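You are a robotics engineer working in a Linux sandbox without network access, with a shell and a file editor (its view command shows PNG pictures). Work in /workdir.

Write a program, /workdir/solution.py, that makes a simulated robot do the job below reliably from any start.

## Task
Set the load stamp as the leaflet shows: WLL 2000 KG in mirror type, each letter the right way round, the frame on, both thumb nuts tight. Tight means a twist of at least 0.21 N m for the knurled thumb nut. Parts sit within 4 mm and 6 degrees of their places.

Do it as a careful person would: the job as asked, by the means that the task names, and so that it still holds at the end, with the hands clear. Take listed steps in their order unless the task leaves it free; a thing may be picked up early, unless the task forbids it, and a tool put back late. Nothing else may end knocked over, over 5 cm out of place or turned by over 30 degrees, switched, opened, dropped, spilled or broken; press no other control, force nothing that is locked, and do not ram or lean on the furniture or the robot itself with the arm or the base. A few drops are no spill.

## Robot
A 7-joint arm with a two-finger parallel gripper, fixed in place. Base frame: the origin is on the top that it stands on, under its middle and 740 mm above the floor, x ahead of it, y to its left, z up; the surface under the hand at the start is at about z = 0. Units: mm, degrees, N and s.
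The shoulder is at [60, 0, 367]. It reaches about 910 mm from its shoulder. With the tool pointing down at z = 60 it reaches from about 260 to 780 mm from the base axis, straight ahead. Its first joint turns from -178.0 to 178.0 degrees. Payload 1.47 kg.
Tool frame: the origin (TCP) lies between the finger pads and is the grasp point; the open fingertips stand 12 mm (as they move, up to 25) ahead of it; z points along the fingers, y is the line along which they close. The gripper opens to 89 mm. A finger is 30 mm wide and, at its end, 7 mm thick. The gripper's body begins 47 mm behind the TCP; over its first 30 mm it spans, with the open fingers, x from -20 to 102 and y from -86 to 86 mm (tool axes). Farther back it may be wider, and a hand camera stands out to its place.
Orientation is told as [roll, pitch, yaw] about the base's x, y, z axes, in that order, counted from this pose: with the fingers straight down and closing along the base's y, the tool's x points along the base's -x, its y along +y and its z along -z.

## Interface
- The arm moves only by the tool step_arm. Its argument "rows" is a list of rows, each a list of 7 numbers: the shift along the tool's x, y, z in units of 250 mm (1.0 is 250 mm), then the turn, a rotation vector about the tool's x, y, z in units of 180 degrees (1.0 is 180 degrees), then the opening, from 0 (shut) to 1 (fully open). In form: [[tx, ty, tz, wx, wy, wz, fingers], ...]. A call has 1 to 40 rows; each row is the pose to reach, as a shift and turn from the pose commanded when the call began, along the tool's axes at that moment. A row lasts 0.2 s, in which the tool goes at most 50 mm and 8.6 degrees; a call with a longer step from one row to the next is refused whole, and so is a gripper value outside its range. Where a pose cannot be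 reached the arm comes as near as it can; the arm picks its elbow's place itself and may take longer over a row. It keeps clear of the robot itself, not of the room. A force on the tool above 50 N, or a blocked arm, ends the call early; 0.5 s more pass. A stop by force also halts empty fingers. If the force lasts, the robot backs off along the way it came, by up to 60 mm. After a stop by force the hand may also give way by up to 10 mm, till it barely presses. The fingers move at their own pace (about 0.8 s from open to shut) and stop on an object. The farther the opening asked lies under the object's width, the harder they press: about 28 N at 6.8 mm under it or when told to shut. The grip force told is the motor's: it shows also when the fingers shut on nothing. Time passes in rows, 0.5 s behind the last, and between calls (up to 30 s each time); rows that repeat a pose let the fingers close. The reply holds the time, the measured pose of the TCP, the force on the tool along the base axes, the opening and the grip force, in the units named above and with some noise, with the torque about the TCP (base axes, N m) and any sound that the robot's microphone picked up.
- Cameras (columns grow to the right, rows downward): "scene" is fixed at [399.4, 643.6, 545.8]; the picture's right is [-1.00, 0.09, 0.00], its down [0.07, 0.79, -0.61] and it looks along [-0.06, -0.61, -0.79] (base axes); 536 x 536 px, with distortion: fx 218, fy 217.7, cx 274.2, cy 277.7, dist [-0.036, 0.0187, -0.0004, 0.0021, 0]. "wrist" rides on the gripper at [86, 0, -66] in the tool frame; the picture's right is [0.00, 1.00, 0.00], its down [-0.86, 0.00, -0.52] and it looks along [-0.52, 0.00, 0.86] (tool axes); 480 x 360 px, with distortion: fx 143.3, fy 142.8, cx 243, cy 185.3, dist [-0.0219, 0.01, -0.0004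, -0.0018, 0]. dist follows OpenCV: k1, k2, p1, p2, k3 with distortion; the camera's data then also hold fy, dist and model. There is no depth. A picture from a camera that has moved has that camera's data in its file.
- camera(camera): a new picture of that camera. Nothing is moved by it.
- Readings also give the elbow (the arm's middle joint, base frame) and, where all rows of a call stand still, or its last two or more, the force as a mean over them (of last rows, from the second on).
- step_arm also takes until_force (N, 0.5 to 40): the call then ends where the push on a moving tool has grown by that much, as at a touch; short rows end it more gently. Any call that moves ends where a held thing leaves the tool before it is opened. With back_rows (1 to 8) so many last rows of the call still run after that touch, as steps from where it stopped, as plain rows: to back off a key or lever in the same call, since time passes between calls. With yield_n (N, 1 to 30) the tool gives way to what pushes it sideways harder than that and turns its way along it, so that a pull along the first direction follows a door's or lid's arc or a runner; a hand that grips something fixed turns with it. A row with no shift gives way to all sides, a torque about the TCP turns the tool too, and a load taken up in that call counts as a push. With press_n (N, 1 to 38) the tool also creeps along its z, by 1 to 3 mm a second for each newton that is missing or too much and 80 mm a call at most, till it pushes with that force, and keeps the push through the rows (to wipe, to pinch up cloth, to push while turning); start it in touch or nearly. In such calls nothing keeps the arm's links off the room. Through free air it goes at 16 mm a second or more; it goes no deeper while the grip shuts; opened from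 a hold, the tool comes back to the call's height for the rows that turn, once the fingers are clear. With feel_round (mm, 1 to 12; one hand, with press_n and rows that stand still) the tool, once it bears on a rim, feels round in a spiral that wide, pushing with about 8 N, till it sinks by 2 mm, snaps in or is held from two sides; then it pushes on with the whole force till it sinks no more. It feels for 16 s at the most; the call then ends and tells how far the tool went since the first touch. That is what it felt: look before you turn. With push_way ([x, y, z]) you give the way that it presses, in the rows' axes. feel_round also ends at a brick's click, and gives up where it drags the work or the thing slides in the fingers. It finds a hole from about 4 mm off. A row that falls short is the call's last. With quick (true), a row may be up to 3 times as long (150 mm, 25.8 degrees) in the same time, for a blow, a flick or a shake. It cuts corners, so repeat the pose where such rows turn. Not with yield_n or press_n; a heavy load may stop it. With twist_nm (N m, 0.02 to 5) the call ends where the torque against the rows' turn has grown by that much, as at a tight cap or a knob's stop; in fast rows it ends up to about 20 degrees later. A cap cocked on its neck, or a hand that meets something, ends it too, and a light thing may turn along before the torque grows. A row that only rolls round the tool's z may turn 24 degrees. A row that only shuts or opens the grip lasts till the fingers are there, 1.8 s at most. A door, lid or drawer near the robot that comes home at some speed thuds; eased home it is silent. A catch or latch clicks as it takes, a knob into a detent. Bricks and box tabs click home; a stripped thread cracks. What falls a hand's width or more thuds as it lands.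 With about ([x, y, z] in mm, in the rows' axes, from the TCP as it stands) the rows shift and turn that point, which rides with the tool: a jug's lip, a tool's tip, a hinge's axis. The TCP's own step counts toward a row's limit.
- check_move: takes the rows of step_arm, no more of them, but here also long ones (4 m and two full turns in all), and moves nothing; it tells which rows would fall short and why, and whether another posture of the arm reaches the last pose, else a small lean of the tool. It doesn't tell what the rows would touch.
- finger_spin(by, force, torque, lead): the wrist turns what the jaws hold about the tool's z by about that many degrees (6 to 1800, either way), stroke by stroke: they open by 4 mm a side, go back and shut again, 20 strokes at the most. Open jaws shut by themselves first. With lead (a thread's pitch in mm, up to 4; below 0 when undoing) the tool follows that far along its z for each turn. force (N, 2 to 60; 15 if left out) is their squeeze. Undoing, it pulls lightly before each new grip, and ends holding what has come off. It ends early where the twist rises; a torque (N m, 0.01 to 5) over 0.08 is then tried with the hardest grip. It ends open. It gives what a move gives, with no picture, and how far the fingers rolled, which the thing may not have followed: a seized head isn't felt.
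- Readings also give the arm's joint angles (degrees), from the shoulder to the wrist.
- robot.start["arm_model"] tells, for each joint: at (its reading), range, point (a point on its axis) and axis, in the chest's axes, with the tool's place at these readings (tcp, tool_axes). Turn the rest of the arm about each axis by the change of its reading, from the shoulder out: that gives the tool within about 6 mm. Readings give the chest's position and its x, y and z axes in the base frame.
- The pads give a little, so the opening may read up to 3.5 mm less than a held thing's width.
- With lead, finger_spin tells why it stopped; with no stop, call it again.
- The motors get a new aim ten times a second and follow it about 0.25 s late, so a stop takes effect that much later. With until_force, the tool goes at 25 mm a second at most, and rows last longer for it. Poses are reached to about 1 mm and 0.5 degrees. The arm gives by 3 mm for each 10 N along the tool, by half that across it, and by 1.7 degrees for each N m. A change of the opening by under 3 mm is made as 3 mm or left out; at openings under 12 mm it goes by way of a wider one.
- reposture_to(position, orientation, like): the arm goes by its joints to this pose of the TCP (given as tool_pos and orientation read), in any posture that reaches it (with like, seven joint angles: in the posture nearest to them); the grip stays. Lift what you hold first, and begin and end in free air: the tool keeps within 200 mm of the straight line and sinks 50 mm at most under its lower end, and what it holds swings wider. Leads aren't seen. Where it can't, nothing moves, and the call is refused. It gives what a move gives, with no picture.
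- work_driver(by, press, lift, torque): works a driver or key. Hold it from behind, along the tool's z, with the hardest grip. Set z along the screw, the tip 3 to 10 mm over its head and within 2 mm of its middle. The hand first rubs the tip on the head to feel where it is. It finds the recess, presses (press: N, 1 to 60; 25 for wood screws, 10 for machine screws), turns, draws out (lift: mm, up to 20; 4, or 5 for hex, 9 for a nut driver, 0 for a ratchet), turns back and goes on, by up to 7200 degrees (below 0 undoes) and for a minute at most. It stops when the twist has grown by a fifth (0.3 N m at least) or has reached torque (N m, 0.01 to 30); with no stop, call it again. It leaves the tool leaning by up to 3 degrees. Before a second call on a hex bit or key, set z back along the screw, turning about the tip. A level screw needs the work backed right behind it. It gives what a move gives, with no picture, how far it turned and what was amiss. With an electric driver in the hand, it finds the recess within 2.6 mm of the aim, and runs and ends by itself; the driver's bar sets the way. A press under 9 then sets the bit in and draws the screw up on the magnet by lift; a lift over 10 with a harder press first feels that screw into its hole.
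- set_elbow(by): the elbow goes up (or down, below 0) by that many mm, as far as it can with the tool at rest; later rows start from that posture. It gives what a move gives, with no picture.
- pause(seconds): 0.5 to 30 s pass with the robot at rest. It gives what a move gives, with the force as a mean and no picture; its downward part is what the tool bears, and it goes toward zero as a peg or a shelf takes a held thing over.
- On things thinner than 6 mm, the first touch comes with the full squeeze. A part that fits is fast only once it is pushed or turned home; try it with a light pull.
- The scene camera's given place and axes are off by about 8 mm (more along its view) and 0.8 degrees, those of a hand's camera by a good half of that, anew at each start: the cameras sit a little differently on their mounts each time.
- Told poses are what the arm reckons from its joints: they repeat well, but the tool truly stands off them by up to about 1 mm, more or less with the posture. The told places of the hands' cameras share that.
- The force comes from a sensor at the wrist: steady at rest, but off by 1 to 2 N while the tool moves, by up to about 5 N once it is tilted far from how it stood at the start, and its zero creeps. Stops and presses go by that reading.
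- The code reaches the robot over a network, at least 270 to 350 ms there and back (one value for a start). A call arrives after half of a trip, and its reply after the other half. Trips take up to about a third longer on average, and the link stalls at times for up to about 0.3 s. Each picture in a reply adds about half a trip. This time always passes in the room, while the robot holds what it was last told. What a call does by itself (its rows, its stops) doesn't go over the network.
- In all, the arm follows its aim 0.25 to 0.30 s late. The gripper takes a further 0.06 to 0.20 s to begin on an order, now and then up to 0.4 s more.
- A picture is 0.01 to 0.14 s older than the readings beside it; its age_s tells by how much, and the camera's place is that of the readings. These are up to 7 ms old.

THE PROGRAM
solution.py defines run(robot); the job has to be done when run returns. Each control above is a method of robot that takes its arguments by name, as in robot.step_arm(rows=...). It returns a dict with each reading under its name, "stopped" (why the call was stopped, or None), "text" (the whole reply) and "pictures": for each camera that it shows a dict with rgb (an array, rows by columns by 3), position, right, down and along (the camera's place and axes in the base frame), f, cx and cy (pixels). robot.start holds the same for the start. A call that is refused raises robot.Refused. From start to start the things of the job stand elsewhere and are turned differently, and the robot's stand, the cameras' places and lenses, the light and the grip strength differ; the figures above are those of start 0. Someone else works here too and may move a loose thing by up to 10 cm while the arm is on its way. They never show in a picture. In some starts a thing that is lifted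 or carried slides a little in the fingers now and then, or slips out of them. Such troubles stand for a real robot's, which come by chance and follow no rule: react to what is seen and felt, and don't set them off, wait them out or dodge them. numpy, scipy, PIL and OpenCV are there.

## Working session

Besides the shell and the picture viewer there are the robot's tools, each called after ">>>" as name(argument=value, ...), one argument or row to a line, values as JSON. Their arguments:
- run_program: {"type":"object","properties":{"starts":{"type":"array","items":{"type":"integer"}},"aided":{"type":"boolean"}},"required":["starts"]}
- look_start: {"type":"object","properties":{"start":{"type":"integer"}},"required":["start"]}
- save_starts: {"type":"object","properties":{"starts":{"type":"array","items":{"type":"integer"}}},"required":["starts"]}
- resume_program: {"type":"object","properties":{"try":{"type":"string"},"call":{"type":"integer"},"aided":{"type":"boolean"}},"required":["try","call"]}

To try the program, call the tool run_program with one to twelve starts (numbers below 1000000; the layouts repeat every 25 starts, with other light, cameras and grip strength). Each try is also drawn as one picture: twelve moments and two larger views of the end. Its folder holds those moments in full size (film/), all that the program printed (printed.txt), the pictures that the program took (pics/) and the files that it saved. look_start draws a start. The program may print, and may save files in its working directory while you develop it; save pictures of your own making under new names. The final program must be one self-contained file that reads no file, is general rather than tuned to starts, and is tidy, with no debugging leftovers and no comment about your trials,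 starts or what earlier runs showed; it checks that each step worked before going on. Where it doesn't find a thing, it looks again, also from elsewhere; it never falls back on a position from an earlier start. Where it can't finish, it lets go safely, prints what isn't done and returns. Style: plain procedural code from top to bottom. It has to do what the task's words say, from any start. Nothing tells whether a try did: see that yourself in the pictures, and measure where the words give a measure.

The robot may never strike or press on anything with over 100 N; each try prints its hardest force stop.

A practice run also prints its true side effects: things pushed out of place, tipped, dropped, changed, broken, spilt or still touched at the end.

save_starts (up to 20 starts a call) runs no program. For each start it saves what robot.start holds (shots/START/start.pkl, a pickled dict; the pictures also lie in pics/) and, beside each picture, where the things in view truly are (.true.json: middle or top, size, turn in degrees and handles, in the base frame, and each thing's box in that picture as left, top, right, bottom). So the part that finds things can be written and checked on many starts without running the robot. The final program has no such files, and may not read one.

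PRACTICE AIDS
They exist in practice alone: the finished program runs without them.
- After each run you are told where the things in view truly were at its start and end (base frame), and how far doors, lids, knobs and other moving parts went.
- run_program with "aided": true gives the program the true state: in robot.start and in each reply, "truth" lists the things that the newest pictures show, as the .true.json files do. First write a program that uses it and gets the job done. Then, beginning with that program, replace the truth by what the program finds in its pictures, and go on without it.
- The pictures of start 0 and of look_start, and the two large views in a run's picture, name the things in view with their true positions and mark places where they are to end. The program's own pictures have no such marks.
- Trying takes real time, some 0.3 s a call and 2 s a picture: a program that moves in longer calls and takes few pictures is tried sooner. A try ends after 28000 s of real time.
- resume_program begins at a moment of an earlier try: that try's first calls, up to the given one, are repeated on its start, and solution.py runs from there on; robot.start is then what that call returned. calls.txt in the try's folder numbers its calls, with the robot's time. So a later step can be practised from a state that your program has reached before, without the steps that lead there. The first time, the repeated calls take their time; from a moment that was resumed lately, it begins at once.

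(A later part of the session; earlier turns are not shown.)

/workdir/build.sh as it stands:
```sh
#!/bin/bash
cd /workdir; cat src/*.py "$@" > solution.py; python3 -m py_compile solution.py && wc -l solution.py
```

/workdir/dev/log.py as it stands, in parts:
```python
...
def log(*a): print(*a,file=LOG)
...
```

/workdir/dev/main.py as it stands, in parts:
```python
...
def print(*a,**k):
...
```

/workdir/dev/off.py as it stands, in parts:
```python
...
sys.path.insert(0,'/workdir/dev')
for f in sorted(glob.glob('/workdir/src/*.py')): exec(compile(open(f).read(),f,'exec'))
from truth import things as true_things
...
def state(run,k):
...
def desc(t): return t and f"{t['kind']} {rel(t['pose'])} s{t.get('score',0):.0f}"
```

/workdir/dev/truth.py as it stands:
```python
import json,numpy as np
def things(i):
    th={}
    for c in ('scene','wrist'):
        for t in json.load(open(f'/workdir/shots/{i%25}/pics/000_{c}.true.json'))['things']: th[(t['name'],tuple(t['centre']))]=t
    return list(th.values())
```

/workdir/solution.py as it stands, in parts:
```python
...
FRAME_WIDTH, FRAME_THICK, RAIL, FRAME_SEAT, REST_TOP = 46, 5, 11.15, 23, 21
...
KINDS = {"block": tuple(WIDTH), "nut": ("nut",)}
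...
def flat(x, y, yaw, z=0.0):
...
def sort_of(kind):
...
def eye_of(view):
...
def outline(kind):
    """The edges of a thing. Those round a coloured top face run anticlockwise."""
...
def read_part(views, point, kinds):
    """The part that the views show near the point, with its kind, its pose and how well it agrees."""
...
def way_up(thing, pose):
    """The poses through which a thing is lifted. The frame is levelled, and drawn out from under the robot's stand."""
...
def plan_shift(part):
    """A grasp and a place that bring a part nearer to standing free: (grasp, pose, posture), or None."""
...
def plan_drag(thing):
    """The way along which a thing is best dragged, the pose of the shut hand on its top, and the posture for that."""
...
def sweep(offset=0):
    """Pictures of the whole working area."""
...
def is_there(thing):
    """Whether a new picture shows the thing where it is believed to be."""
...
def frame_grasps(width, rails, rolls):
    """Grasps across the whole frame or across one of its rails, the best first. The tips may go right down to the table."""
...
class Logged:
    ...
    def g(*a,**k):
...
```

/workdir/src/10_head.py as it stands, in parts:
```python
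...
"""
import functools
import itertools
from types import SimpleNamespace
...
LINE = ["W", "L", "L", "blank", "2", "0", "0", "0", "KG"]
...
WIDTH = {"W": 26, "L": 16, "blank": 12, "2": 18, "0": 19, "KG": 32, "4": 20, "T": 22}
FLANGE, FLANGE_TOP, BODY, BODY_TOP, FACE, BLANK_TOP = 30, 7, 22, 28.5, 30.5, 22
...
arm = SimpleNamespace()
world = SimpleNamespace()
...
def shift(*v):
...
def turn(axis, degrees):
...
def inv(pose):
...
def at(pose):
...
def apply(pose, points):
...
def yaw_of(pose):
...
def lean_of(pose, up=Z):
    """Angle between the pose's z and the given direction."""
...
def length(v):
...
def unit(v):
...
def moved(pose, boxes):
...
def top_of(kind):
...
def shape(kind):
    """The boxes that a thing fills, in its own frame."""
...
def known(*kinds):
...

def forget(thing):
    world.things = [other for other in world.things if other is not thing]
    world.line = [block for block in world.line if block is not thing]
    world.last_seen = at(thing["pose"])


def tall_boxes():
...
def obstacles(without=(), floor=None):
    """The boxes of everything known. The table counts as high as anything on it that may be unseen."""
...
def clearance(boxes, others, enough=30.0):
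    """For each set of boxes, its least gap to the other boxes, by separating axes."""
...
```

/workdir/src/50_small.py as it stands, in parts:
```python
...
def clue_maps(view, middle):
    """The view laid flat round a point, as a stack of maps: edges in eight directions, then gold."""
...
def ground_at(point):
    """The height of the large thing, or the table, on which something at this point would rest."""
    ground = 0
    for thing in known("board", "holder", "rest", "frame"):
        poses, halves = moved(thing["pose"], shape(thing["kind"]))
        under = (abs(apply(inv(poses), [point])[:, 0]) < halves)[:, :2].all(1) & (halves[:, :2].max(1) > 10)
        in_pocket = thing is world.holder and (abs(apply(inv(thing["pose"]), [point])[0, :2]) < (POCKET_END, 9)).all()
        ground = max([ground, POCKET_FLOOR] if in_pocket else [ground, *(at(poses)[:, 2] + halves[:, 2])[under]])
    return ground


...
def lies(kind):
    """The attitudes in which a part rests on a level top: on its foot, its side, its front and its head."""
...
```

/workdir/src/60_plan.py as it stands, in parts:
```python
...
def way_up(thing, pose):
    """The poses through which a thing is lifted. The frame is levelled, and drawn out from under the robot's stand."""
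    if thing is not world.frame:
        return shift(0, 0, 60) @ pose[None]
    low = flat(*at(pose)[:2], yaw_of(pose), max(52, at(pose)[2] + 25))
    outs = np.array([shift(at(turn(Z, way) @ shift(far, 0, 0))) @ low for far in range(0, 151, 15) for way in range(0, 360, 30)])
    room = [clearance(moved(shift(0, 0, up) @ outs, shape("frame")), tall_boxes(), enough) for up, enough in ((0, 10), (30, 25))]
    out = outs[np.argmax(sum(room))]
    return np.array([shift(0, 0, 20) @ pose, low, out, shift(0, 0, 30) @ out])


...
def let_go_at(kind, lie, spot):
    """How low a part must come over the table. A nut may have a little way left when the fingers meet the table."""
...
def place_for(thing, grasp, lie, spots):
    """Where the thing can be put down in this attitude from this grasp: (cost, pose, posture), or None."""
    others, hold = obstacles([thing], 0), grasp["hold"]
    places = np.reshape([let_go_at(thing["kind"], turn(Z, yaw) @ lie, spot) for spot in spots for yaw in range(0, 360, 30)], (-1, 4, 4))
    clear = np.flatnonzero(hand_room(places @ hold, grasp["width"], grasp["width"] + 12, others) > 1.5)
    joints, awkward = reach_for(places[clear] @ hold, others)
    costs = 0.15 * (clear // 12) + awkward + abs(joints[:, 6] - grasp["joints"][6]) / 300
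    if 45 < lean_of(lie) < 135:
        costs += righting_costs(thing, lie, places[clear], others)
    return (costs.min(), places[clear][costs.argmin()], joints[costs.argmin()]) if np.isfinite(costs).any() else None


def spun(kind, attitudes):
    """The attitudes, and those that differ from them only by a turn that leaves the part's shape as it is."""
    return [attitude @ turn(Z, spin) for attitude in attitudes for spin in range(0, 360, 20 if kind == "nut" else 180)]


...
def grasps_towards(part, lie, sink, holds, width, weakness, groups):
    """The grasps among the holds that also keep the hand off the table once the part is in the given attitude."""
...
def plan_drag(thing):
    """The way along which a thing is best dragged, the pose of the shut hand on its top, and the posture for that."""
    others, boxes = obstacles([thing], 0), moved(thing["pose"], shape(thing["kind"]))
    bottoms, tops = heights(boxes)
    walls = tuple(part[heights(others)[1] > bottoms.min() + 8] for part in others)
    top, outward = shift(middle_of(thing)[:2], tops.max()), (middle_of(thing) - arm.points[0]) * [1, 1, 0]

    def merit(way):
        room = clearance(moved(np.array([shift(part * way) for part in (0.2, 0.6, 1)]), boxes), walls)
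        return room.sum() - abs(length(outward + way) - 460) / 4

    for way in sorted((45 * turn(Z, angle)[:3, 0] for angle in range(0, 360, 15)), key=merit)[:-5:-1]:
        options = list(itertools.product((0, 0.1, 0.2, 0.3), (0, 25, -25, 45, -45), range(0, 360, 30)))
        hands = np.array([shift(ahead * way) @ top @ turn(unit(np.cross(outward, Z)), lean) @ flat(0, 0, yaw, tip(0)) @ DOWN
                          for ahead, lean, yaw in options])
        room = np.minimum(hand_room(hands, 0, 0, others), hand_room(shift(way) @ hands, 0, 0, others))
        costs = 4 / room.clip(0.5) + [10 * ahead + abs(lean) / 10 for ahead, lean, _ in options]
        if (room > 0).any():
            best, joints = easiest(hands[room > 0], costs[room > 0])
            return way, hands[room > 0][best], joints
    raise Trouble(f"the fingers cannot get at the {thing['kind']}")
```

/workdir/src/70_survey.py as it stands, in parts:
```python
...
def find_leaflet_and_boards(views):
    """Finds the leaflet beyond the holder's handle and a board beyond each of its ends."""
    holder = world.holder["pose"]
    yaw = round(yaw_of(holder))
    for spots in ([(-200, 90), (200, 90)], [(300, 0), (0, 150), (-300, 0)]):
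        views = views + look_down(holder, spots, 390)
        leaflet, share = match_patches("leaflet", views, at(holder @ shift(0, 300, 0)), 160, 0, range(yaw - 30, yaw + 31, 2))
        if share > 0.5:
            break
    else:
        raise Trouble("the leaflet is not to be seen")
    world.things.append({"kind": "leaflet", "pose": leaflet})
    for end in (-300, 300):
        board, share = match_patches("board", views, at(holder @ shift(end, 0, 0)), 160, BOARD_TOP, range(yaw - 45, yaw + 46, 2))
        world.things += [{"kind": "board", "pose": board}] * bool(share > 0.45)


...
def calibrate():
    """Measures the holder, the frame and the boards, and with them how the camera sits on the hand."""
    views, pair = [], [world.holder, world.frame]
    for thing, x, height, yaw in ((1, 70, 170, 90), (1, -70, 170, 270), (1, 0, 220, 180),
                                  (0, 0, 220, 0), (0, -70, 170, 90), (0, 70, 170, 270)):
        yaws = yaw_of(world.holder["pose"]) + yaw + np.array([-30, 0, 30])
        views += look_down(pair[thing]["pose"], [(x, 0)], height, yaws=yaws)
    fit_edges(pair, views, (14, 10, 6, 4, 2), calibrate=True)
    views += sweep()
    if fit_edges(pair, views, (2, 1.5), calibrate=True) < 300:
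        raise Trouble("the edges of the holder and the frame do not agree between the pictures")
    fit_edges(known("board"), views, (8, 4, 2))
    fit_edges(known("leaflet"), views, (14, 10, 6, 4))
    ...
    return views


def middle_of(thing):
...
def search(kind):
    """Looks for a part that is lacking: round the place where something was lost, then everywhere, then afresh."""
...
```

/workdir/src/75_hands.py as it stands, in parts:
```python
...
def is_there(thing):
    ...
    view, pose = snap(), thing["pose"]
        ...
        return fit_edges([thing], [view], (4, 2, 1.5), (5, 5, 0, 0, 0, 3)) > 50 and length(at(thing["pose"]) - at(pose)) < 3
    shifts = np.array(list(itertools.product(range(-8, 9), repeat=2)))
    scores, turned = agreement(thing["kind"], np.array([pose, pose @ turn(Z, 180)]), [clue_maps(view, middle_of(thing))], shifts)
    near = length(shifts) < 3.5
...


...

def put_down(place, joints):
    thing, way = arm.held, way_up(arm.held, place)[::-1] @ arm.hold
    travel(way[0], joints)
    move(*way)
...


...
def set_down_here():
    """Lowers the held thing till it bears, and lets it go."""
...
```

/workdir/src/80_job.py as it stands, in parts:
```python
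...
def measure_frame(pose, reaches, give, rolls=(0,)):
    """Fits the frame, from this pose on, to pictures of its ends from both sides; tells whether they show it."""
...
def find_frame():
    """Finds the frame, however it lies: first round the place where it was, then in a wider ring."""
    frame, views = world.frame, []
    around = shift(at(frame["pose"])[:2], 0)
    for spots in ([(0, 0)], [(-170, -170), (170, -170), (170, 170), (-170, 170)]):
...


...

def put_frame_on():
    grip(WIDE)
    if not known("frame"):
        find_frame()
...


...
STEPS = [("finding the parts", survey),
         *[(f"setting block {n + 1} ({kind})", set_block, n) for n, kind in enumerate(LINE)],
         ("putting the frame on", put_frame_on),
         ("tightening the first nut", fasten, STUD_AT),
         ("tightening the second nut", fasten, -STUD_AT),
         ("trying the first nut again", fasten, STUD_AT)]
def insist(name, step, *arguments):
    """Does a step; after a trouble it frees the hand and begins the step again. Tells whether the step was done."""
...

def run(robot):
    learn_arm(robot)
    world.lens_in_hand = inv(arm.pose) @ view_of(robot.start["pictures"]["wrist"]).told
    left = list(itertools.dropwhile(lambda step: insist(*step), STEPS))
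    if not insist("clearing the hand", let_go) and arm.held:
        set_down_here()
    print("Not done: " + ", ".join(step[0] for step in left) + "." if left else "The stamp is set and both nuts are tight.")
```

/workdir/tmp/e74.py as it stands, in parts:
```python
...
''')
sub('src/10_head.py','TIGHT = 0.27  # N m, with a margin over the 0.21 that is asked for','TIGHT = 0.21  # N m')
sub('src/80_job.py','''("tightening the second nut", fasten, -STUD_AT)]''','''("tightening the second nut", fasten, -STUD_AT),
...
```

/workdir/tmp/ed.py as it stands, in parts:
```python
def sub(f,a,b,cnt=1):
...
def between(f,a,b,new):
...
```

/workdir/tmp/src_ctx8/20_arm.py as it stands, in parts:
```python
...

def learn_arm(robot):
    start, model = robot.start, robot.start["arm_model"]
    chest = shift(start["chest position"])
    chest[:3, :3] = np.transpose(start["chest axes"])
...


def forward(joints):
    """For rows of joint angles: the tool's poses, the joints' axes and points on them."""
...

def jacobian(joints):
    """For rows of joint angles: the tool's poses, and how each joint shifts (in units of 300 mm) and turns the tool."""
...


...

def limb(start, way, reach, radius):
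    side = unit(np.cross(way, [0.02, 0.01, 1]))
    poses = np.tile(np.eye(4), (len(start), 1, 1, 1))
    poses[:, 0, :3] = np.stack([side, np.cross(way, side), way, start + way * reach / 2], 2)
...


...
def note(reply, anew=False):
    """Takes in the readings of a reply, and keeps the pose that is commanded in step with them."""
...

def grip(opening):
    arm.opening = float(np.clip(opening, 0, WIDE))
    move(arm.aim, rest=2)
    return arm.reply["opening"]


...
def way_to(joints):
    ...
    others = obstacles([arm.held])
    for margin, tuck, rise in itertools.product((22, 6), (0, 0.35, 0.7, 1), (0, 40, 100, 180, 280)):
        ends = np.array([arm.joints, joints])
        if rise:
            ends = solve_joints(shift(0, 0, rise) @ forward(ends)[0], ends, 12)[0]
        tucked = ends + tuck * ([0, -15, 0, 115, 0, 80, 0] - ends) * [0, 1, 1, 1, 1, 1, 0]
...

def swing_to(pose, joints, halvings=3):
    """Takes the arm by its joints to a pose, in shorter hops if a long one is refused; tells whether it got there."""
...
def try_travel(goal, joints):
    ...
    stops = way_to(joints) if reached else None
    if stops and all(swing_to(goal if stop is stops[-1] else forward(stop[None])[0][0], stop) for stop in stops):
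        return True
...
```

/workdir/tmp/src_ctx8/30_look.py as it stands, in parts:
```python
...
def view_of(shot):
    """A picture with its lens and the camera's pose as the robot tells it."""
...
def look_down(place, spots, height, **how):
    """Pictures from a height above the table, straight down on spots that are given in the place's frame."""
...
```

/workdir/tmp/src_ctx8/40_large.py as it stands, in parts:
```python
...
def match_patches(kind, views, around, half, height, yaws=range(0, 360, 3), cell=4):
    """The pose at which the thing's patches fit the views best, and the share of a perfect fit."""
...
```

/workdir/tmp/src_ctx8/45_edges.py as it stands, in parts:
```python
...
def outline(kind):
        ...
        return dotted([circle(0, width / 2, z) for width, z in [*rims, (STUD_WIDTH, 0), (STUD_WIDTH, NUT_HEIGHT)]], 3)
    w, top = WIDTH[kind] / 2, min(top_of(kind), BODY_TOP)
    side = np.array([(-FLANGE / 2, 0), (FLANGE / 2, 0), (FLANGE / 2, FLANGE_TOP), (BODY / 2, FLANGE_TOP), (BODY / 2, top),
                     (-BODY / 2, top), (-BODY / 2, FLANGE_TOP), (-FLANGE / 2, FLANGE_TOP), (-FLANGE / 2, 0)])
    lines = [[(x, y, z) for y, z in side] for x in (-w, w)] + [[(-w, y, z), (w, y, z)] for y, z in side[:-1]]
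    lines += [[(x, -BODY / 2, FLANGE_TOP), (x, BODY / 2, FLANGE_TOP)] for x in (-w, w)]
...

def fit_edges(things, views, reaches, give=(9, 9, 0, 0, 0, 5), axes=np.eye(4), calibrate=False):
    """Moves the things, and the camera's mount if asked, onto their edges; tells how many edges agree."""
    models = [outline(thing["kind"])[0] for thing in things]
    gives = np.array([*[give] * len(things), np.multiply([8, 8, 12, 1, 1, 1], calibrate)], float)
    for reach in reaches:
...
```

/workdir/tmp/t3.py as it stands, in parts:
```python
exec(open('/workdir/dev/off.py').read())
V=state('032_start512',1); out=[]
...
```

```bash
cd /workdir && cat > tmp/ny.py <<'EOF'
import sys,re,glob
for r in sorted(sum([glob.glob(f'/workdir/runs/{a}*') for a in sys.argv[1:]],[])):
    seq={1:[],-1:[]}; step=0
    for l in open(r+'/log.txt'):
        if l.startswith('STEP'): step=int(l.split()[1])
        m=re.match(r'\s+TRUE nut \[([^\]]*)\] yaw (-?\d+) tilt \d+ \[([\d.]+)',l)
        if m and step>=11:
            u,v,z=map(float,m.group(1).split())
            if abs(abs(u)-129)<8 and abs(v)<8 and z<37: seq[1 if u>0 else -1].append((step,int(m.group(2))))
    print(r[-12:],list(dict.fromkeys(seq[1])),list(dict.fromkeys(seq[-1])))
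EOF
python3 tmp/ny.py 032 033; grep -h "stands_twist" runs/033_start60{1,2}/log.txt | cut -c1-330
```

```text
032_start503 [(11, -133), (12, -133), (13, -133)] [(12, 85), (13, 85)]
032_start505 [(11, 134), (12, 134), (13, 132)] [(12, 114), (13, 114)]
032_start508 [(11, 71), (12, 71), (13, 70)] [(12, -2), (13, -2)]
032_start509 [(11, 136), (12, 136), (13, 137)] [(12, 50), (13, 51)]
032_start510 [(11, 14), (12, 14), (12, 15), (13, 11)] [(12, 105), (13, 105)]
032_start511 [(11, 160), (12, 160), (13, 160)] [(12, 32), (13, 32)]
032_start512 [(11, -90), (12, -90), (13, -90)] [(12, 64), (13, 65)]
032_start515 [(11, 167), (12, 167), (12, 168), (13, 167)] [(12, -101), (13, -101)]
032_start516 [(11, -176), (12, -176), (13, -177)] [(12, 88), (13, 88)]
032_start517 [(11, 89), (12, 89), (13, 88)] [(12, -107), (13, -107)]
032_start519 [(11, -151), (12, -151), (13, -151)] [(12, 74), (13, 74)]
032_start520 [(11, 167), (12, 167), (13, 167)] [(12, 24), (13, 24)]
033_start521 [(11, -150), (12, -150), (13, -151)] [(12, 65), (13, 65)]
033_start522 [(11, 106), (12, 106), (12, 107), (13, 107)] [(12, 31), (13, 31)]
033_start523 [(11, -134), (12, -134), (12, -133), (13, -133)] [(12, 68), (13, 68)]
033_start524 [(11, -151), (12, -151), (13, -151)] [(12, -115), (13, -115)]
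033_start600 [(11, -131), (12, -131), (12, -132), (13, -132)] [(12, -157), (13, -157)]
033_start601 [(11, -115), (12, -115), (13, -115)] [(12, -115), (13, -114)]
033_start602 [(11, 54), (12, 54), (13, 55)] [(12, 55), (13, 56)]
033_start604 [(11, -131), (12, -131), (12, -130), (13, -130)] [(12, 128), (13, 128)]
033_start606 [(11, -165), (12, -165), (13, -165)] [(12, 2), (13, 2)]
033_start607 [(11, -99), (12, -99), (13, -99)] [(12, 14), (13, 14)]
033_start613 [(11, 124), (12, 124), (12, 125), (13, 126)] [(12, 17), (13, 18)]
033_start614 [(11, -146), (12, -146), (13, -146)] [(12, 23), (13, 23)]
634 t1458 move<stands_twist<run_nut_down 30 {'twist_nm': np.float64(0.24500000000000002)} uvz [129.2  -0.6  57. ] rpy [   0.1   -0.1 -134.3] F [-0.1 -1.3 -0.1] T [ 0.01 -0.1   0.  ] op 27.7 | stopped in row 4: the torque grew by the amount asked; the commanded pose is now the measured one
676 t1683 move<stands_twist<run_nut_down 30 {'twist_nm': np.float64(0.23000000000000004)} uvz [-129.     0.6   57.1] rpy [  0.    0.  168.3] F [-0.4  0.8 -0.2] T [-0.01 -0.01  0.01] op 27.1 | stopped in row 11: the torque grew by the amount asked; the commanded pose is now the measured one
692 t1723 move<stands_twist<run_nut_down 30 {'twist_nm': np.float64(0.345)} uvz [128.7   0.2  57.1] rpy [  0.    0.1 -73.6] F [-0.8 -0.9 -0.1] T [0.15 0.1  0.02] op 27.1 | stopped in row 30: the torque grew by the amount asked; the commanded pose is now the measured one
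651 t1450 move<stands_twist<run_nut_down 30 {'twist_nm': np.float64(0.215)} uvz [127.3  -1.5  57.7] rpy [  0.   -0.1 -53.7] F [-0.5 -1.5  0.4] T [ 0.14 -0.03  0.  ] op 27.2 | stopped in row 7: the torque grew by the amount asked; the commanded pose is now the measured one
694 t1677 move<stands_twist<run_nut_down 31 {'twist_nm': np.float64(0.24000000000000002)} uvz [-129.3    0.1   56.6] rpy [   0.    -0.1 -170.3] F [-0.2 -0.5  0.2] T [0.15 0.07 0.02] op 27.2 | stopped in row 4: the torque grew by the amount asked; the commanded pose is now the measured one
710 t1718 move<stands_twist<run_nut_down 30 {'twist_nm': np.float64(0.16499999999999998)} uvz [128.4   0.6  57.8] rpy [  -0.4   -0.3 -105. ] F [-3.7 -2.4  2.7] T [0.07 0.09 0.03] op 27.6 | 
715 t1735 move<stands_twist<run_nut_down 30 {'twist_nm': np.float64(0.18999999999999997)} uvz [128.   -0.   56.8] rpy [   0.     0.  -112.6] F [-1.  -0.3  0.2] T [ 0.04 -0.03  0.03] op 27.2 | stopped in row 3: the torque grew by the amount asked; the commanded pose is now the measured one
```

```bash
cd /workdir && cp -r src tmp/src_033 && ./build.sh && cat > tmp/lint.py <<'EOF'
import ast,re,collections,builtins
s=open('/workdir/solution.py').read(); t=ast.parse(s)
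loads=collections.Counter(n.id for n in ast.walk(t) if isinstance(n,ast.Name) and isinstance(n.ctx,ast.Load))
top=[]
for n in t.body:
    if isinstance(n,(ast.FunctionDef,ast.ClassDef)): top.append(n.name)
    elif isinstance(n,ast.Assign): top+=[x.id for x in ast.walk(n) if isinstance(x,ast.Name) and isinstance(x.ctx,ast.Store)]
    elif isinstance(n,(ast.Import,ast.ImportFrom)): top+=[a.asname or a.name for a in n.names]
print('unused top',[x for x in top if not loads[x]],'dups',[x for x,c in collections.Counter(top).items() if c>1])
for f in t.body:
    if isinstance(f,ast.FunctionDef):
        st={x.id for x in ast.walk(f) if isinstance(x,ast.Name) and isinstance(x.ctx,ast.Store)}|{a.arg for a in ast.walk(f) if isinstance(a,ast.arg)}|{g.name for g in ast.walk(f) if isinstance(g,ast.FunctionDef) and g is not f}|{h.name for h in ast.walk(f) if isinstance(h,ast.ExceptHandler) and h.name}
        ld={x.id for x in ast.walk(f) if isinstance(x,ast.Name) and isinstance(x.ctx,ast.Load)}
        if st-ld-{'_'}: print(f.name,'unused',st-ld-{'_'})
        if st&set(top): print(f.name,'shadows',st&set(top))
        und=ld-st-set(top)-set(dir(builtins))
        if und: print(f.name,'UNDEFINED',und)
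L=s.split('\n'); print('lines',len(L),'>120:',sum(len(l)>120 for l in L),'max',max(map(len,L)))
print([i+1 for i,l in enumerate(L) if len(l)>120])
print([l.strip() for l in L if '#' in l and '-----' not in l])
print('no doc:',[f.name for f in t.body if isinstance(f,ast.FunctionDef) and not ast.get_docstring(f) and len(f.body)>2])
EOF
python3 tmp/lint.py
```

```text
1902 solution.py
unused top ['run'] dups []
top_of shadows {'kind'}
shape shadows {'kind'}
sort_of shadows {'kind'}
clearance shadows {'n'}
way_to shadows {'rise'}
match_patches shadows {'kind'}
outline shadows {'kind'}
solid shadows {'kind'}
fit_edges shadows {'calibrate'}
gold_faces shadows {'kind', 'n'}
agreement shadows {'kind'}
ground_at shadows {'in_pocket'}
corners shadows {'kind'}
rested shadows {'kind'}
lies shadows {'kind'}
attitudes shadows {'kind'}
guesses shadows {'kind'}
any_holds shadows {'kind'}
let_go_at shadows {'kind'}
spun shadows {'kind', 'attitudes'}
plan_shift shadows {'kind'}
loose shadows {'kind'}
lacking shadows {'kind'}
search shadows {'kind'}
take_part shadows {'kind'}
slot shadows {'kind', 'n'}
bring_block shadows {'kind'}
bring_last_block shadows {'kind'}
add_block shadows {'kind', 'n'}
set_block shadows {'n'}
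lines 1903 >120: 28 max 136
[442, 445, 464, 549, 633, 642, 677, 855, 860, 928, 963, 964, 1050, 1100, 1143, 1168, 1207, 1214, 1220, 1266, 1335, 1337, 1479, 1575, 1684, 1731, 1732, 1902]
['# The line, in the order in which the leaflet sets it, and the sizes of the parts.', 'TIGHT = 0.21  # N m', 'GAP = 16  # how far short of its place a block is let into the pocket', '# The hand: its opening, and how far the fingertips stand ahead of the TCP at each opening.', '# Colours as log(green / red) and log(blue / red), counted from the colour of the table.', '# What each large thing shows from above: patches (colour, weight, x0, x1, y0, y1), later ones on top.', '# The outlines of the raised letters, as they look on the blocks.', 'if kind == "nut":  # it settles by itself from 20 degrees off its hub and from 10 degrees off its rim']
no doc: ['shift', 'turn', 'forget', 'learn_arm', 'limb', 'grip', 'sample', 'snap', 'put_down', 'put_frame_on', 'run']
```

View /workdir/runs/033_start602/film.png

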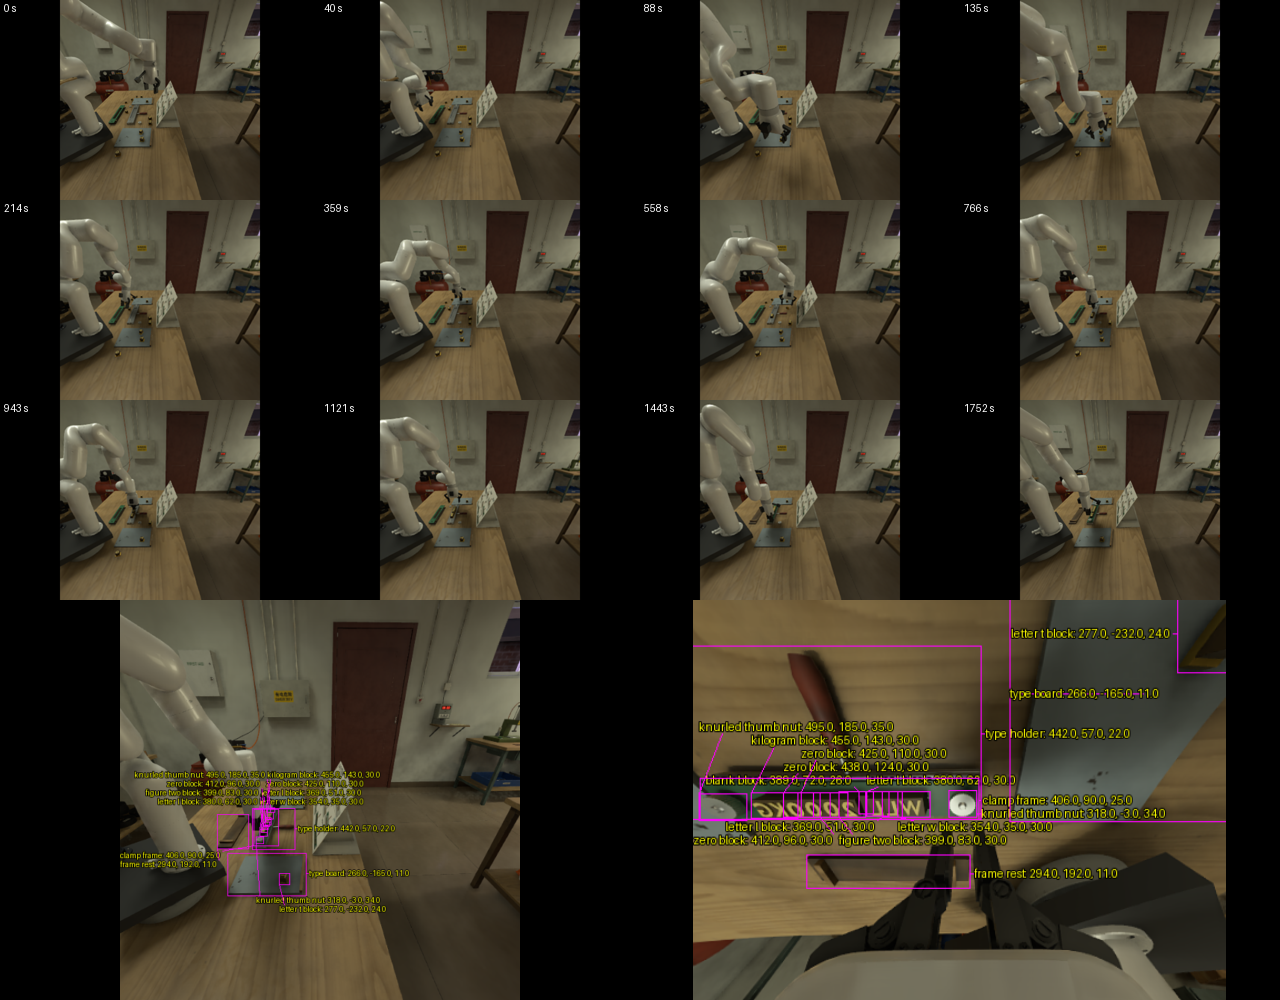

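```bash
cd /workdir && awk 'length>120{print FILENAME":"FNR": "$0}' src/*.py
```

```text
src/20_arm.py:211:         note(arm.robot.reposture_to(position=at(pose).tolist(), orientation=angles.tolist(), like=joints.tolist()), True)
src/20_arm.py:214:         return halvings and swing_to(forward(half[None])[0][0], half, halvings - 1) and swing_to(pose, joints, halvings - 1)
src/20_arm.py:233:     """Takes the tool through free air to a pose, in a posture like the given one if possible, or else from farther out."""
src/30_look.py:77:     for angle, out, up in ((60, 60, 115), (180, 60, 115), (300, 60, 115), (135, 115, 130), (225, 115, 130), (0, 60, 115),
src/45_edges.py:17:             (-10.8, -5.3), (-10.8, -2.8), (-8, -2.8), (-8, 0.5), (-14.2, 0.5), (-14.2, -7.4), (-8.2, -9.2), (-3.8, -7.9),
src/45_edges.py:26:     return [(-half_x, -half_y, z), (half_x, -half_y, z), (half_x, half_y, z), (-half_x, half_y, z), (-half_x, -half_y, z)]
src/45_edges.py:61:     side = np.array([(-FLANGE / 2, 0), (FLANGE / 2, 0), (FLANGE / 2, FLANGE_TOP), (BODY / 2, FLANGE_TOP), (BODY / 2, top),
src/50_small.py:102:         runs = eye[:2] + (ends[..., :2] - eye[:2]) * (eye[2] - middle[2]) / (eye[2] - ends[..., 2:]) - flats[:, :len(edges)]
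src/50_small.py:107:         cells = np.clip((flats[which, k] - middle[:2] + PATCH) / PATCH_CELL, 0, size - 1) + layers[which, k, None] * [0, size]
src/50_small.py:175:     """The parts fitted to their edges, either way round, the best first. One that runs into a known part counts less."""
src/60_plan.py:15:     outs = np.array([shift(at(turn(Z, way) @ shift(far, 0, 0))) @ low for far in range(0, 151, 15) for way in range(0, 360, 30)])
src/60_plan.py:16:     room = [clearance(moved(shift(0, 0, up) @ outs, shape("frame")), tall_boxes(), enough) for up, enough in ((0, 10), (30, 25))]
src/60_plan.py:102:     sides, depths = (range(-12, 13, 2), (0, 1, 2.5, 5, 8)) if kind == "nut" else (range(-16, 17, 4), (-8, -6, -4, -2, 1, 4, 7, 10))
src/60_plan.py:152:     places = np.reshape([let_go_at(thing["kind"], turn(Z, yaw) @ lie, spot) for spot in spots for yaw in range(0, 360, 30)], (-1, 4, 4))
src/60_plan.py:195:         options = [(grasp, lie) for lie in targets for holds in choices for grasp in grasps_towards(part, lie, sink, *holds)]
src/60_plan.py:220:         hands = np.array([shift(ahead * way) @ top @ turn(unit(np.cross(outward, Z)), lean) @ flat(0, 0, yaw, tip(0)) @ DOWN
src/70_survey.py:32:         leaflet, share = match_patches("leaflet", views, at(holder @ shift(0, 300, 0)), 160, 0, range(yaw - 30, yaw + 31, 2))
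src/70_survey.py:39:         board, share = match_patches("board", views, at(holder @ shift(end, 0, 0)), 160, BOARD_TOP, range(yaw - 45, yaw + 46, 2))
src/70_survey.py:45:     spots = [(x + offset, y - offset) for k, x in enumerate((-370, -125, 125, 370)) for y in (-190, -20, 150)[::(-1) ** k]]
src/70_survey.py:91:     least = {"blank": 20, "nut": 22 if 60 < lean_of(part["pose"]) < 120 and middle_of(part)[2] < 25 else 36}.get(part["kind"], 65)
src/75_hands.py:8:         return fit_edges([thing], [view], (4, 2, 1.5), (5, 5, 0, 0, 0, 3)) > 50 and length(at(thing["pose"]) - at(pose)) < 3
src/75_hands.py:10:     scores, turned = agreement(thing["kind"], np.array([pose, pose @ turn(Z, 180)]), [clue_maps(view, middle_of(thing))], shifts)
src/75_hands.py:152:     others = [other for other in known(*LINE, "nut") if not other.get("set") and length(at(other["pose"]) - at(part["pose"])) < 80]
src/80_job.py:75:     """Takes the held thing to above a place on the holder, makes sure that the holder is still there, and tells the place."""
src/80_job.py:184:         if share > 0.3 and measure_frame(shift(0, 0, 16) @ pose, (20, 14, 10, 6, 4, 2, 1.5), (9, 9, 12, 4, 4, 5), (0, -50, 50)):
src/80_job.py:231:     """Grasps across the whole frame or across one of its rails, the best first. The tips may go right down to the table."""
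src/80_job.py:232:     options = list(itertools.product(rails, rolls, (0, 180), (0, -15, 15, -25, 25), (0, -15, 15, -35, 35), (-5.7, -2.7, 0)))
src/80_job.py:402:     print("Not done: " + ", ".join(step[0] for step in left) + "." if left else "The stamp is set and both nuts are tight.")
```

```bash
cd /workdir/tmp && cat > e2.py <<'EOF'
from ed import *
A='src/20_arm.py'
sub(A,'''        note(arm.robot.reposture_to(position=at(pose).tolist(), orientation=angles.tolist(), like=joints.tolist()), True)
''','''        reply = arm.robot.reposture_to(position=at(pose).tolist(), orientation=angles.tolist(), like=joints.tolist())
''')
sub(A,'''        return halvings and swing_to(forward(half[None])[0][0], half, halvings - 1) and swing_to(pose, joints, halvings - 1)
''','''        return halvings and swing_to(pose_at(half), half, halvings - 1) and swing_to(pose, joints, halvings - 1)
    note(reply, True)
''')
sub(A,'forward(stop[None])[0][0]','pose_at(stop)')
sub(A,'def jacobian(','''def pose_at(joints):
    return forward(joints[None])[0][0]


def jacobian(''')
sub(A,'in a posture like the given one if possible, or else from farther out.','in the given posture or another, or else from farther out.')
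sub(A,'for margin, tuck, rise in','for margin, tuck, up in'); sub(A,'        if rise:\n','        if up:\n'); sub(A,'shift(0, 0, rise) @ forward','shift(0, 0, up) @ forward')
sub(A,'def learn_arm(robot):\n','def learn_arm(robot):\n    """Takes the model of the arm and its first readings from the start."""\n')
sub(A,'def limb(start, way, reach, radius):\n','def limb(start, way, reach, radius):\n    """For rows of starting points and directions, a box round a straight piece of the arm."""\n')
sub(A,'def grip(opening):\n','def grip(opening):\n    """Sets the fingers\' opening; tells where they stopped."""\n')
sub('src/30_look.py','''(225, 115, 130), (0, 60, 115),
                           (90, 100, 150), (270, 100, 150), (180, 140, 160), (0, 120, 150), (0, 0, 130)):''','''(225, 115, 130),
                           (0, 60, 115), (90, 100, 150), (270, 100, 150), (180, 140, 160), (0, 120, 150), (0, 0, 130)):''')
E='src/45_edges.py'
sub(E,'''(-14.2, -7.4), (-8.2, -9.2), (-3.8, -7.9),
            (-1.2, -5)''','''(-14.2, -7.4), (-8.2, -9.2),
            (-3.8, -7.9), (-1.2, -5)''')
sub(E,'''    return [(-half_x, -half_y, z), (half_x, -half_y, z), (half_x, half_y, z), (-half_x, half_y, z), (-half_x, -half_y, z)]''','''    return [(x * half_x, y * half_y, z) for x, y in ((-1, -1), (1, -1), (1, 1), (-1, 1), (-1, -1))]''')
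between(E,'    w, top = WIDTH[kind] / 2, min(top_of(kind), BODY_TOP)\n    side','    lines = [[(x, y, z) for y, z in side]','''    w, foot, body, top = WIDTH[kind] / 2, FLANGE / 2, BODY / 2, min(top_of(kind), BODY_TOP)
    side = [(-foot, 0), (foot, 0), (foot, FLANGE_TOP), (body, FLANGE_TOP), (body, top),
            (-body, top), (-body, FLANGE_TOP), (-foot, FLANGE_TOP), (-foot, 0)]
''')
sub(E,'calibrate=False','with_mount=False'); sub(E,'1, 1, 1], calibrate)','1, 1, 1], with_mount)'); sub('src/70_survey.py','calibrate=True','with_mount=True',2)
S='src/50_small.py'
sub(S,'''        runs = eye[:2] + (ends[..., :2] - eye[:2]) * (eye[2] - middle[2]) / (eye[2] - ends[..., 2:]) - flats[:, :len(edges)]
''','''        ends = eye[:2] + (ends[..., :2] - eye[:2]) * (eye[2] - middle[2]) / (eye[2] - ends[..., 2:])
        runs = ends - flats[:, :len(edges)]
''')
sub(S,'''0, size - 1) + layers[which, k, None] * [0, size]
''','''0, size - 1)
        cells[:, 1] += layers[which, k] * size
''')
sub(S,'The parts fitted to their edges, either way round, the best first. One that runs into a known part counts less.','The parts fitted to their edges, either way round, the best first. Running into a known part counts against.')
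sub(S,'either way round, the best first. Running into a known part counts against.','either way round, the best first; one inside a known part counts less.')
sub(S,'        in_pocket = thing','        pocket = thing'); sub(S,'if in_pocket else','if pocket else')
P='src/60_plan.py'
between(P,'    outs = np.array([shift(at(turn(Z, way)','    return np.array([shift(0, 0, 20) @ pose','''    outs = np.array([shift(far * turn(Z, way)[:3, 0]) @ low for far in range(0, 151, 15) for way in range(0, 360, 30)])
    below, above = (moved(poses, shape("frame")) for poses in (outs, shift(0, 0, 30) @ outs))
    out = outs[np.argmax(clearance(below, tall_boxes(), 10.0) + clearance(above, tall_boxes(), 25.0))]
''')
sub(P,'''    sides, depths = (range(-12, 13, 2), (0, 1, 2.5, 5, 8)) if kind == "nut" else (range(-16, 17, 4), (-8, -6, -4, -2, 1, 4, 7, 10))
''','''    sides = range(-12, 13, 2) if kind == "nut" else range(-16, 17, 4)
    depths = (0, 1, 2.5, 5, 8) if kind == "nut" else (-8, -6, -4, -2, 1, 4, 7, 10)
''')
sub(P,'''    others, hold = obstacles([thing], 0), grasp["hold"]
    places = np.reshape([let_go_at(thing["kind"], turn(Z, yaw) @ lie, spot) for spot in spots for yaw in range(0, 360, 30)], (-1, 4, 4))
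''','''    others, hold, turned = obstacles([thing], 0), grasp["hold"], [turn(Z, yaw) @ lie for yaw in range(0, 360, 30)]
    places = np.reshape([let_go_at(thing["kind"], attitude, spot) for spot in spots for attitude in turned], (-1, 4, 4))
''')
sub(P,'(clear // 12)','(clear // len(turned))')
sub(P,'''        options = [(grasp, lie) for lie in targets for holds in choices for grasp in grasps_towards(part, lie, sink, *holds)]
''','''        options = [(grasp, lie) for lie in targets for holds in choices
                   for grasp in grasps_towards(part, lie, sink, *holds)]
''')
sub(P,'''        options = list(itertools.product((0, 0.1, 0.2, 0.3), (0, 25, -25, 45, -45), range(0, 360, 30)))
        hands = np.array([shift(ahead * way) @ top @ turn(unit(np.cross(outward, Z)), lean) @ flat''','''        options = list(itertools.product((0, 0.1, 0.2, 0.3), (0, 25, -25, 45, -45), range(0, 360, 30)))
        hands = np.array([shift(ahead * way) @ top @ turn(across, lean) @ flat''')
sub(P,'''(middle_of(thing) - arm.points[0]) * [1, 1, 0]
''','''(middle_of(thing) - arm.points[0]) * [1, 1, 0]
    across = unit(np.cross(outward, Z))
''')
sub(P,'def spun(kind, attitudes):','def spun(kind, poses):'); sub(P,'"""The attitudes, and those that differ','"""The poses, and those that differ'); sub(P,'[attitude @ turn(Z, spin) for attitude in attitudes for','[pose @ turn(Z, spin) for pose in poses for')
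V='src/70_survey.py'
sub(V,'''    yaw = round(yaw_of(holder))
''','''    yaw, beyond = round(yaw_of(holder)), at(holder @ shift(0, 300, 0))
''')
sub(V,'views, at(holder @ shift(0, 300, 0)), 160','views, beyond, 160')
sub(V,'''    for end in (-300, 300):
        board, share = match_patches("board", views, at(holder @ shift(end, 0, 0)), 160''','''    for end in apply(holder, [(-300, 0, 0), (300, 0, 0)]):
        board, share = match_patches("board", views, end, 160''')
sub(V,'''    spots = [(x + offset, y - offset) for k, x in enumerate((-370, -125, 125, 370)) for y in (-190, -20, 150)[::(-1) ** k]]
    return look_down(world.holder["pose"], spots, 250)''','''    spots = [(x, y) for k, x in enumerate((-370, -125, 125, 370)) for y in (-190, -20, 150)[::(-1) ** k]]
    return look_down(world.holder["pose"] @ shift(offset, -offset, 0), spots, 250)''')
sub(V,'''    least = {"blank": 20, "nut": 22 if 60 < lean_of(part["pose"]) < 120 and middle_of(part)[2] < 25 else 36}.get(part["kind"], 65)
''','''    on_rim = 60 < lean_of(part["pose"]) < 120 and middle_of(part)[2] < 25
    least = {"blank": 20, "nut": 22 if on_rim else 36}.get(part["kind"], 65)
''')
H='src/75_hands.py'
sub(H,'''        return fit_edges([thing], [view], (4, 2, 1.5), (5, 5, 0, 0, 0, 3)) > 50 and length''','''        agreeing = fit_edges([thing], [view], (4, 2, 1.5), (5, 5, 0, 0, 0, 3))
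        return agreeing > 50 and length''')
sub(H,'''    shifts = np.array(list(itertools.product(range(-8, 9), repeat=2)))
''','''    shifts, clues = np.array(list(itertools.product(range(-8, 9), repeat=2))), [clue_maps(view, middle_of(thing))]
''')
sub(H,'turn(Z, 180)]), [clue_maps(view, middle_of(thing))], shifts)','turn(Z, 180)]), clues, shifts)')
sub(H,'''    others = [other for other in known(*LINE, "nut") if not other.get("set") and length(at(other["pose"]) - at(part["pose"])) < 80]
    for thing in [part] + [other for other in others if other is not part]:''','''    near = [other for other in known(*LINE, "nut") if length(at(other["pose"]) - at(part["pose"])) < 80]
    for thing in [part] + [other for other in near if other is not part and not other.get("set")]:''')
sub(H,'def put_down(place, joints):\n','def put_down(place, joints):\n    """Carries the held thing to a place, lets it go there and looks how it lies."""\n')
J='src/80_job.py'
sub(J,'Takes the held thing to above a place on the holder, makes sure that the holder is still there, and tells the place.','Takes the held thing over a place on the holder and makes sure that the holder is there; tells the place.')
sub(J,'''        if share > 0.3 and measure_frame(shift(0, 0, 16) @ pose, (20, 14, 10, 6, 4, 2, 1.5), (9, 9, 12, 4, 4, 5), (0, -50, 50)):''','''        if share > 0.3 and measure_frame(shift(0, 0, 16) @ pose, reaches, (9, 9, 12, 4, 4, 5), (0, -50, 50)):''')
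sub(J,'    frame, views = world.frame, []\n','    frame, views, reaches = world.frame, [], (20, 14, 10, 6, 4, 2, 1.5)\n')
sub(J,'Grasps across the whole frame or across one of its rails, the best first. The tips may go right down to the table.','Grasps across the whole frame or one of its rails, the best first. The tips may go right down to the table.')
sub(J,'''    options = list(itertools.product(rails, rolls, (0, 180), (0, -15, 15, -25, 25), (0, -15, 15, -35, 35), (-5.7, -2.7, 0)))
''','''    tilts, sides, lows = (0, -15, 15, -25, 25), (0, -15, 15, -35, 35), (-5.7, -2.7, 0)
    options = list(itertools.product(rails, rolls, (0, 180), tilts, sides, lows))
''')
sub(J,'def put_frame_on():\n','def put_frame_on():\n    """Puts the frame over the studs, unless it is on them, and checks that it is seated."""\n')
between(J,'def run(robot):',None,'''def run(robot):
    learn_arm(robot)
    world.lens_in_hand = inv(arm.pose) @ view_of(robot.start["pictures"]["wrist"]).told
    left = list(STEPS)
    while left and insist(*left[0]):
        left.pop(0)
    if not insist("clearing the hand", let_go) and arm.held:
        with contextlib.suppress(Trouble):
            set_down_here()
    if left:
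        print("Not done: " + ", ".join(name for name, *_ in left) + ".")
    else:
        print("The stamp is set and both nuts are tight.")
''')
sub('src/10_head.py','import functools\n','import contextlib\nimport functools\n')
sub('src/10_head.py','# The line, in the order in which the leaflet sets it, and the sizes of the parts.','# The line, in the order in which the leaflet sets it, the blocks that stay out of it, and the sizes of the parts.')
sub('src/10_head.py','def forget(thing):\n','def forget(thing):\n    """Drops a thing from what is known, and keeps its last place as the first to search."""\n')
EOF
python3 e2.py; cd ..; ./build.sh; python3 tmp/lint.py | grep -v "{'kind'}\|'n'"; grep -n "def clearance" -A8 src/10_head.py | head -12
```

```text
1928 solution.py
unused top ['run'] dups []
lines 1929 >120: 0 max 120
[]
['# The line, in the order in which the leaflet sets it, the blocks that stay out of it, and the sizes of the parts.', 'TIGHT = 0.21  # N m', 'GAP = 16  # how far short of its place a block is let into the pocket', '# The hand: its opening, and how far the fingertips stand ahead of the TCP at each opening.', '# Colours as log(green / red) and log(blue / red), counted from the colour of the table.', '# What each large thing shows from above: patches (colour, weight, x0, x1, y0, y1), later ones on top.', '# The outlines of the raised letters, as they look on the blocks.', 'if kind == "nut":  # it settles by itself from 20 degrees off its hub and from 10 degrees off its rim']
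no doc: ['shift', 'turn', 'sample', 'snap', 'run']
205:def clearance(boxes, others, enough=30.0):
206-    """For each set of boxes, its least gap to the other boxes, by separating axes."""
207-    poses, halves = boxes[0].reshape(-1, len(boxes[1]), 4, 4), boxes[1]
208-    middles = np.einsum("bji,nabj->nabi", others[0][:, :3, :3], at(poses)[:, :, None] - at(others[0]))
209-    rough = length(np.maximum(abs(middles) - others[1], 0)) - length(halves)[:, None]
210-    n, a, b = np.nonzero(rough < enough)
211-    if not len(n):
212-        return np.full(len(poses), enough)
213-    own = np.swapaxes(others[0][b, :3, :3], 1, 2) @ poses[n, a, :3, :3]
```

```bash
cd /workdir/tmp && cat > eq.py <<'EOF'
import sys
exec(open('/workdir/dev/off.py').read().replace('/workdir/src/',sys.argv[1]))
out=[]
V=state('033_start521',1); world.attempt=0; arm.held=None
out.append([outline(k)[0].sum()+abs(outline(k)[1]).sum() for k in (*WIDTH,'frame','holder','nut')])
out.append(way_up(world.frame,world.frame['pose']).sum((1,2)))
out.append(way_up(world.frame,flat(50,240,10,21)).sum((1,2)))
out.append([g['cost'] for g in frame_grasps(FRAME_WIDTH,[0],[0])[:4]])
for b in known('L','KG','nut'):
    r=plan_shift(b); out.append(r and [r[0]['cost'],r[1].sum()]); out.append(plan_drag(b)[1].sum())
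    vs=sorted([v for k,v in V.items() if k<230],key=lambda v:length(eye_of(v)-middle_of(b)))[:3]
    out.append(desc(read_part(vs,middle_of(b),KINDS[sort_of(b['kind'])])))
    snap=lambda:vs[0]; out.append(is_there(b))
out.append(is_there(world.frame))
look=lambda p,e,**k:[np.round(p,3).tolist()]
out.append(sweep(60)[:3])
for o in out: print(o if isinstance(o,str) else np.round(o,4) if o is not None else o)
EOF
OMP_NUM_THREADS=1 python3 eq.py /workdir/tmp/src_033/ > o1.txt & OMP_NUM_THREADS=1 python3 eq.py /workdir/src/ > o2.txt; wait; diff o1.txt o2.txt && echo same && wc -l o2.txt; cd ..; sed -n '/^def swing_to/,/^def travel/p' solution.py; grep -n "open(\|pickle\|truth\|/workdir" solution.py; md5sum solution.py
```

```text
same
7 o2.txt
def swing_to(pose, joints, halvings=3):
    """Takes the arm by its joints to a pose, in shorter hops if a long one is refused; tells whether it got there."""
    angles = Rotation.from_matrix((pose @ DOWN)[:3, :3]).as_euler("xyz", degrees=True)
    try:
        reply = arm.robot.reposture_to(position=at(pose).tolist(), orientation=angles.tolist(), like=joints.tolist())
    except arm.robot.Refused:
        half = (arm.joints + joints) / 2
        return halvings and swing_to(pose_at(half), half, halvings - 1) and swing_to(pose, joints, halvings - 1)
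    note(reply, True)
    check_hold()
    if arm.reply["stopped"] or length(at(arm.pose) - at(pose)) > 8:
        arm.failed.append(joints)
        raise Trouble(f"a move ended early ({arm.reply['stopped']})")
    return True


def try_travel(goal, joints):
    """Takes the tool through free air to a pose, in a posture like the given one; tells whether it got there."""
    (joints,), (reached,) = solve_joints(goal[None], joints[None], 15)
    stops = way_to(joints) if reached else None
    if stops and all(swing_to(goal if stop is stops[-1] else pose_at(stop), stop) for stop in stops):
        return True
    arm.failed.append(joints)
    return False


def travel(goal, joints=None):
c6ffdecb2050ad75e03186ffb95dfe20  solution.pyTraceback (most recent call last):
    return bound(*args, **kwds)
numpy._core._exceptions._UFuncOutputCastingError: Cannot cast ufunc 'multiply' output from dtype('float64') to dtype('bool') with casting rule 'same_kind'

During handling of the above exception, another exception occurred:

Traceback (most recent call last):
  File "/workdir/tmp/eq.py", line 17, in <module>
    for o in out: print(o if isinstance(o,str) else np.round(o,4) if o is not None else o)
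                                                    ~~~~~~~~^^^^^
numpy._core._exceptions._UFuncOutputCastingError: Cannot cast ufunc 'multiply' output from dtype('float64') to dtype('bool') with casting rule 'same_kind'
Traceback (most recent call last):
numpy._core._exceptions._UFuncOutputCastingError: Cannot cast ufunc 'multiply' output from dtype('float64') to dtype('bool') with casting rule 'same_kind'

During handling of the above exception, another exception occurred:

Traceback (most recent call last):
  File "/workdir/tmp/eq.py", line 17, in <module>
    for o in out: print(o if isinstance(o,str) else np.round(o,4) if o is not None else o)
                                                    ~~~~~~~~^^^^^
numpy._core._exceptions._UFuncOutputCastingError: Cannot cast ufunc 'multiply' output from dtype('float64') to dtype('bool') with casting rule 'same_kind'
```

```bash
cd /workdir/tmp && sed -i 's/np.round(o,4)/np.round(np.array(o,float),4)/' eq.py && (OMP_NUM_THREADS=1 python3 eq.py /workdir/tmp/src_033/ > o1.txt & OMP_NUM_THREADS=1 python3 eq.py /workdir/src/ > o2.txt; wait); diff o1.txt o2.txt && echo same && wc -l o2.txt && tail -6 o2.txt
```

```text
same
28 o2.txt
W uvz[-328.  -160.2   13. ] yaw40 lean90 s-4
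1.0
0.0
[[ 14.13 666.33   0.  ]
 [184.03 660.38   0.  ]
 [353.92 654.43   0.  ]]
```

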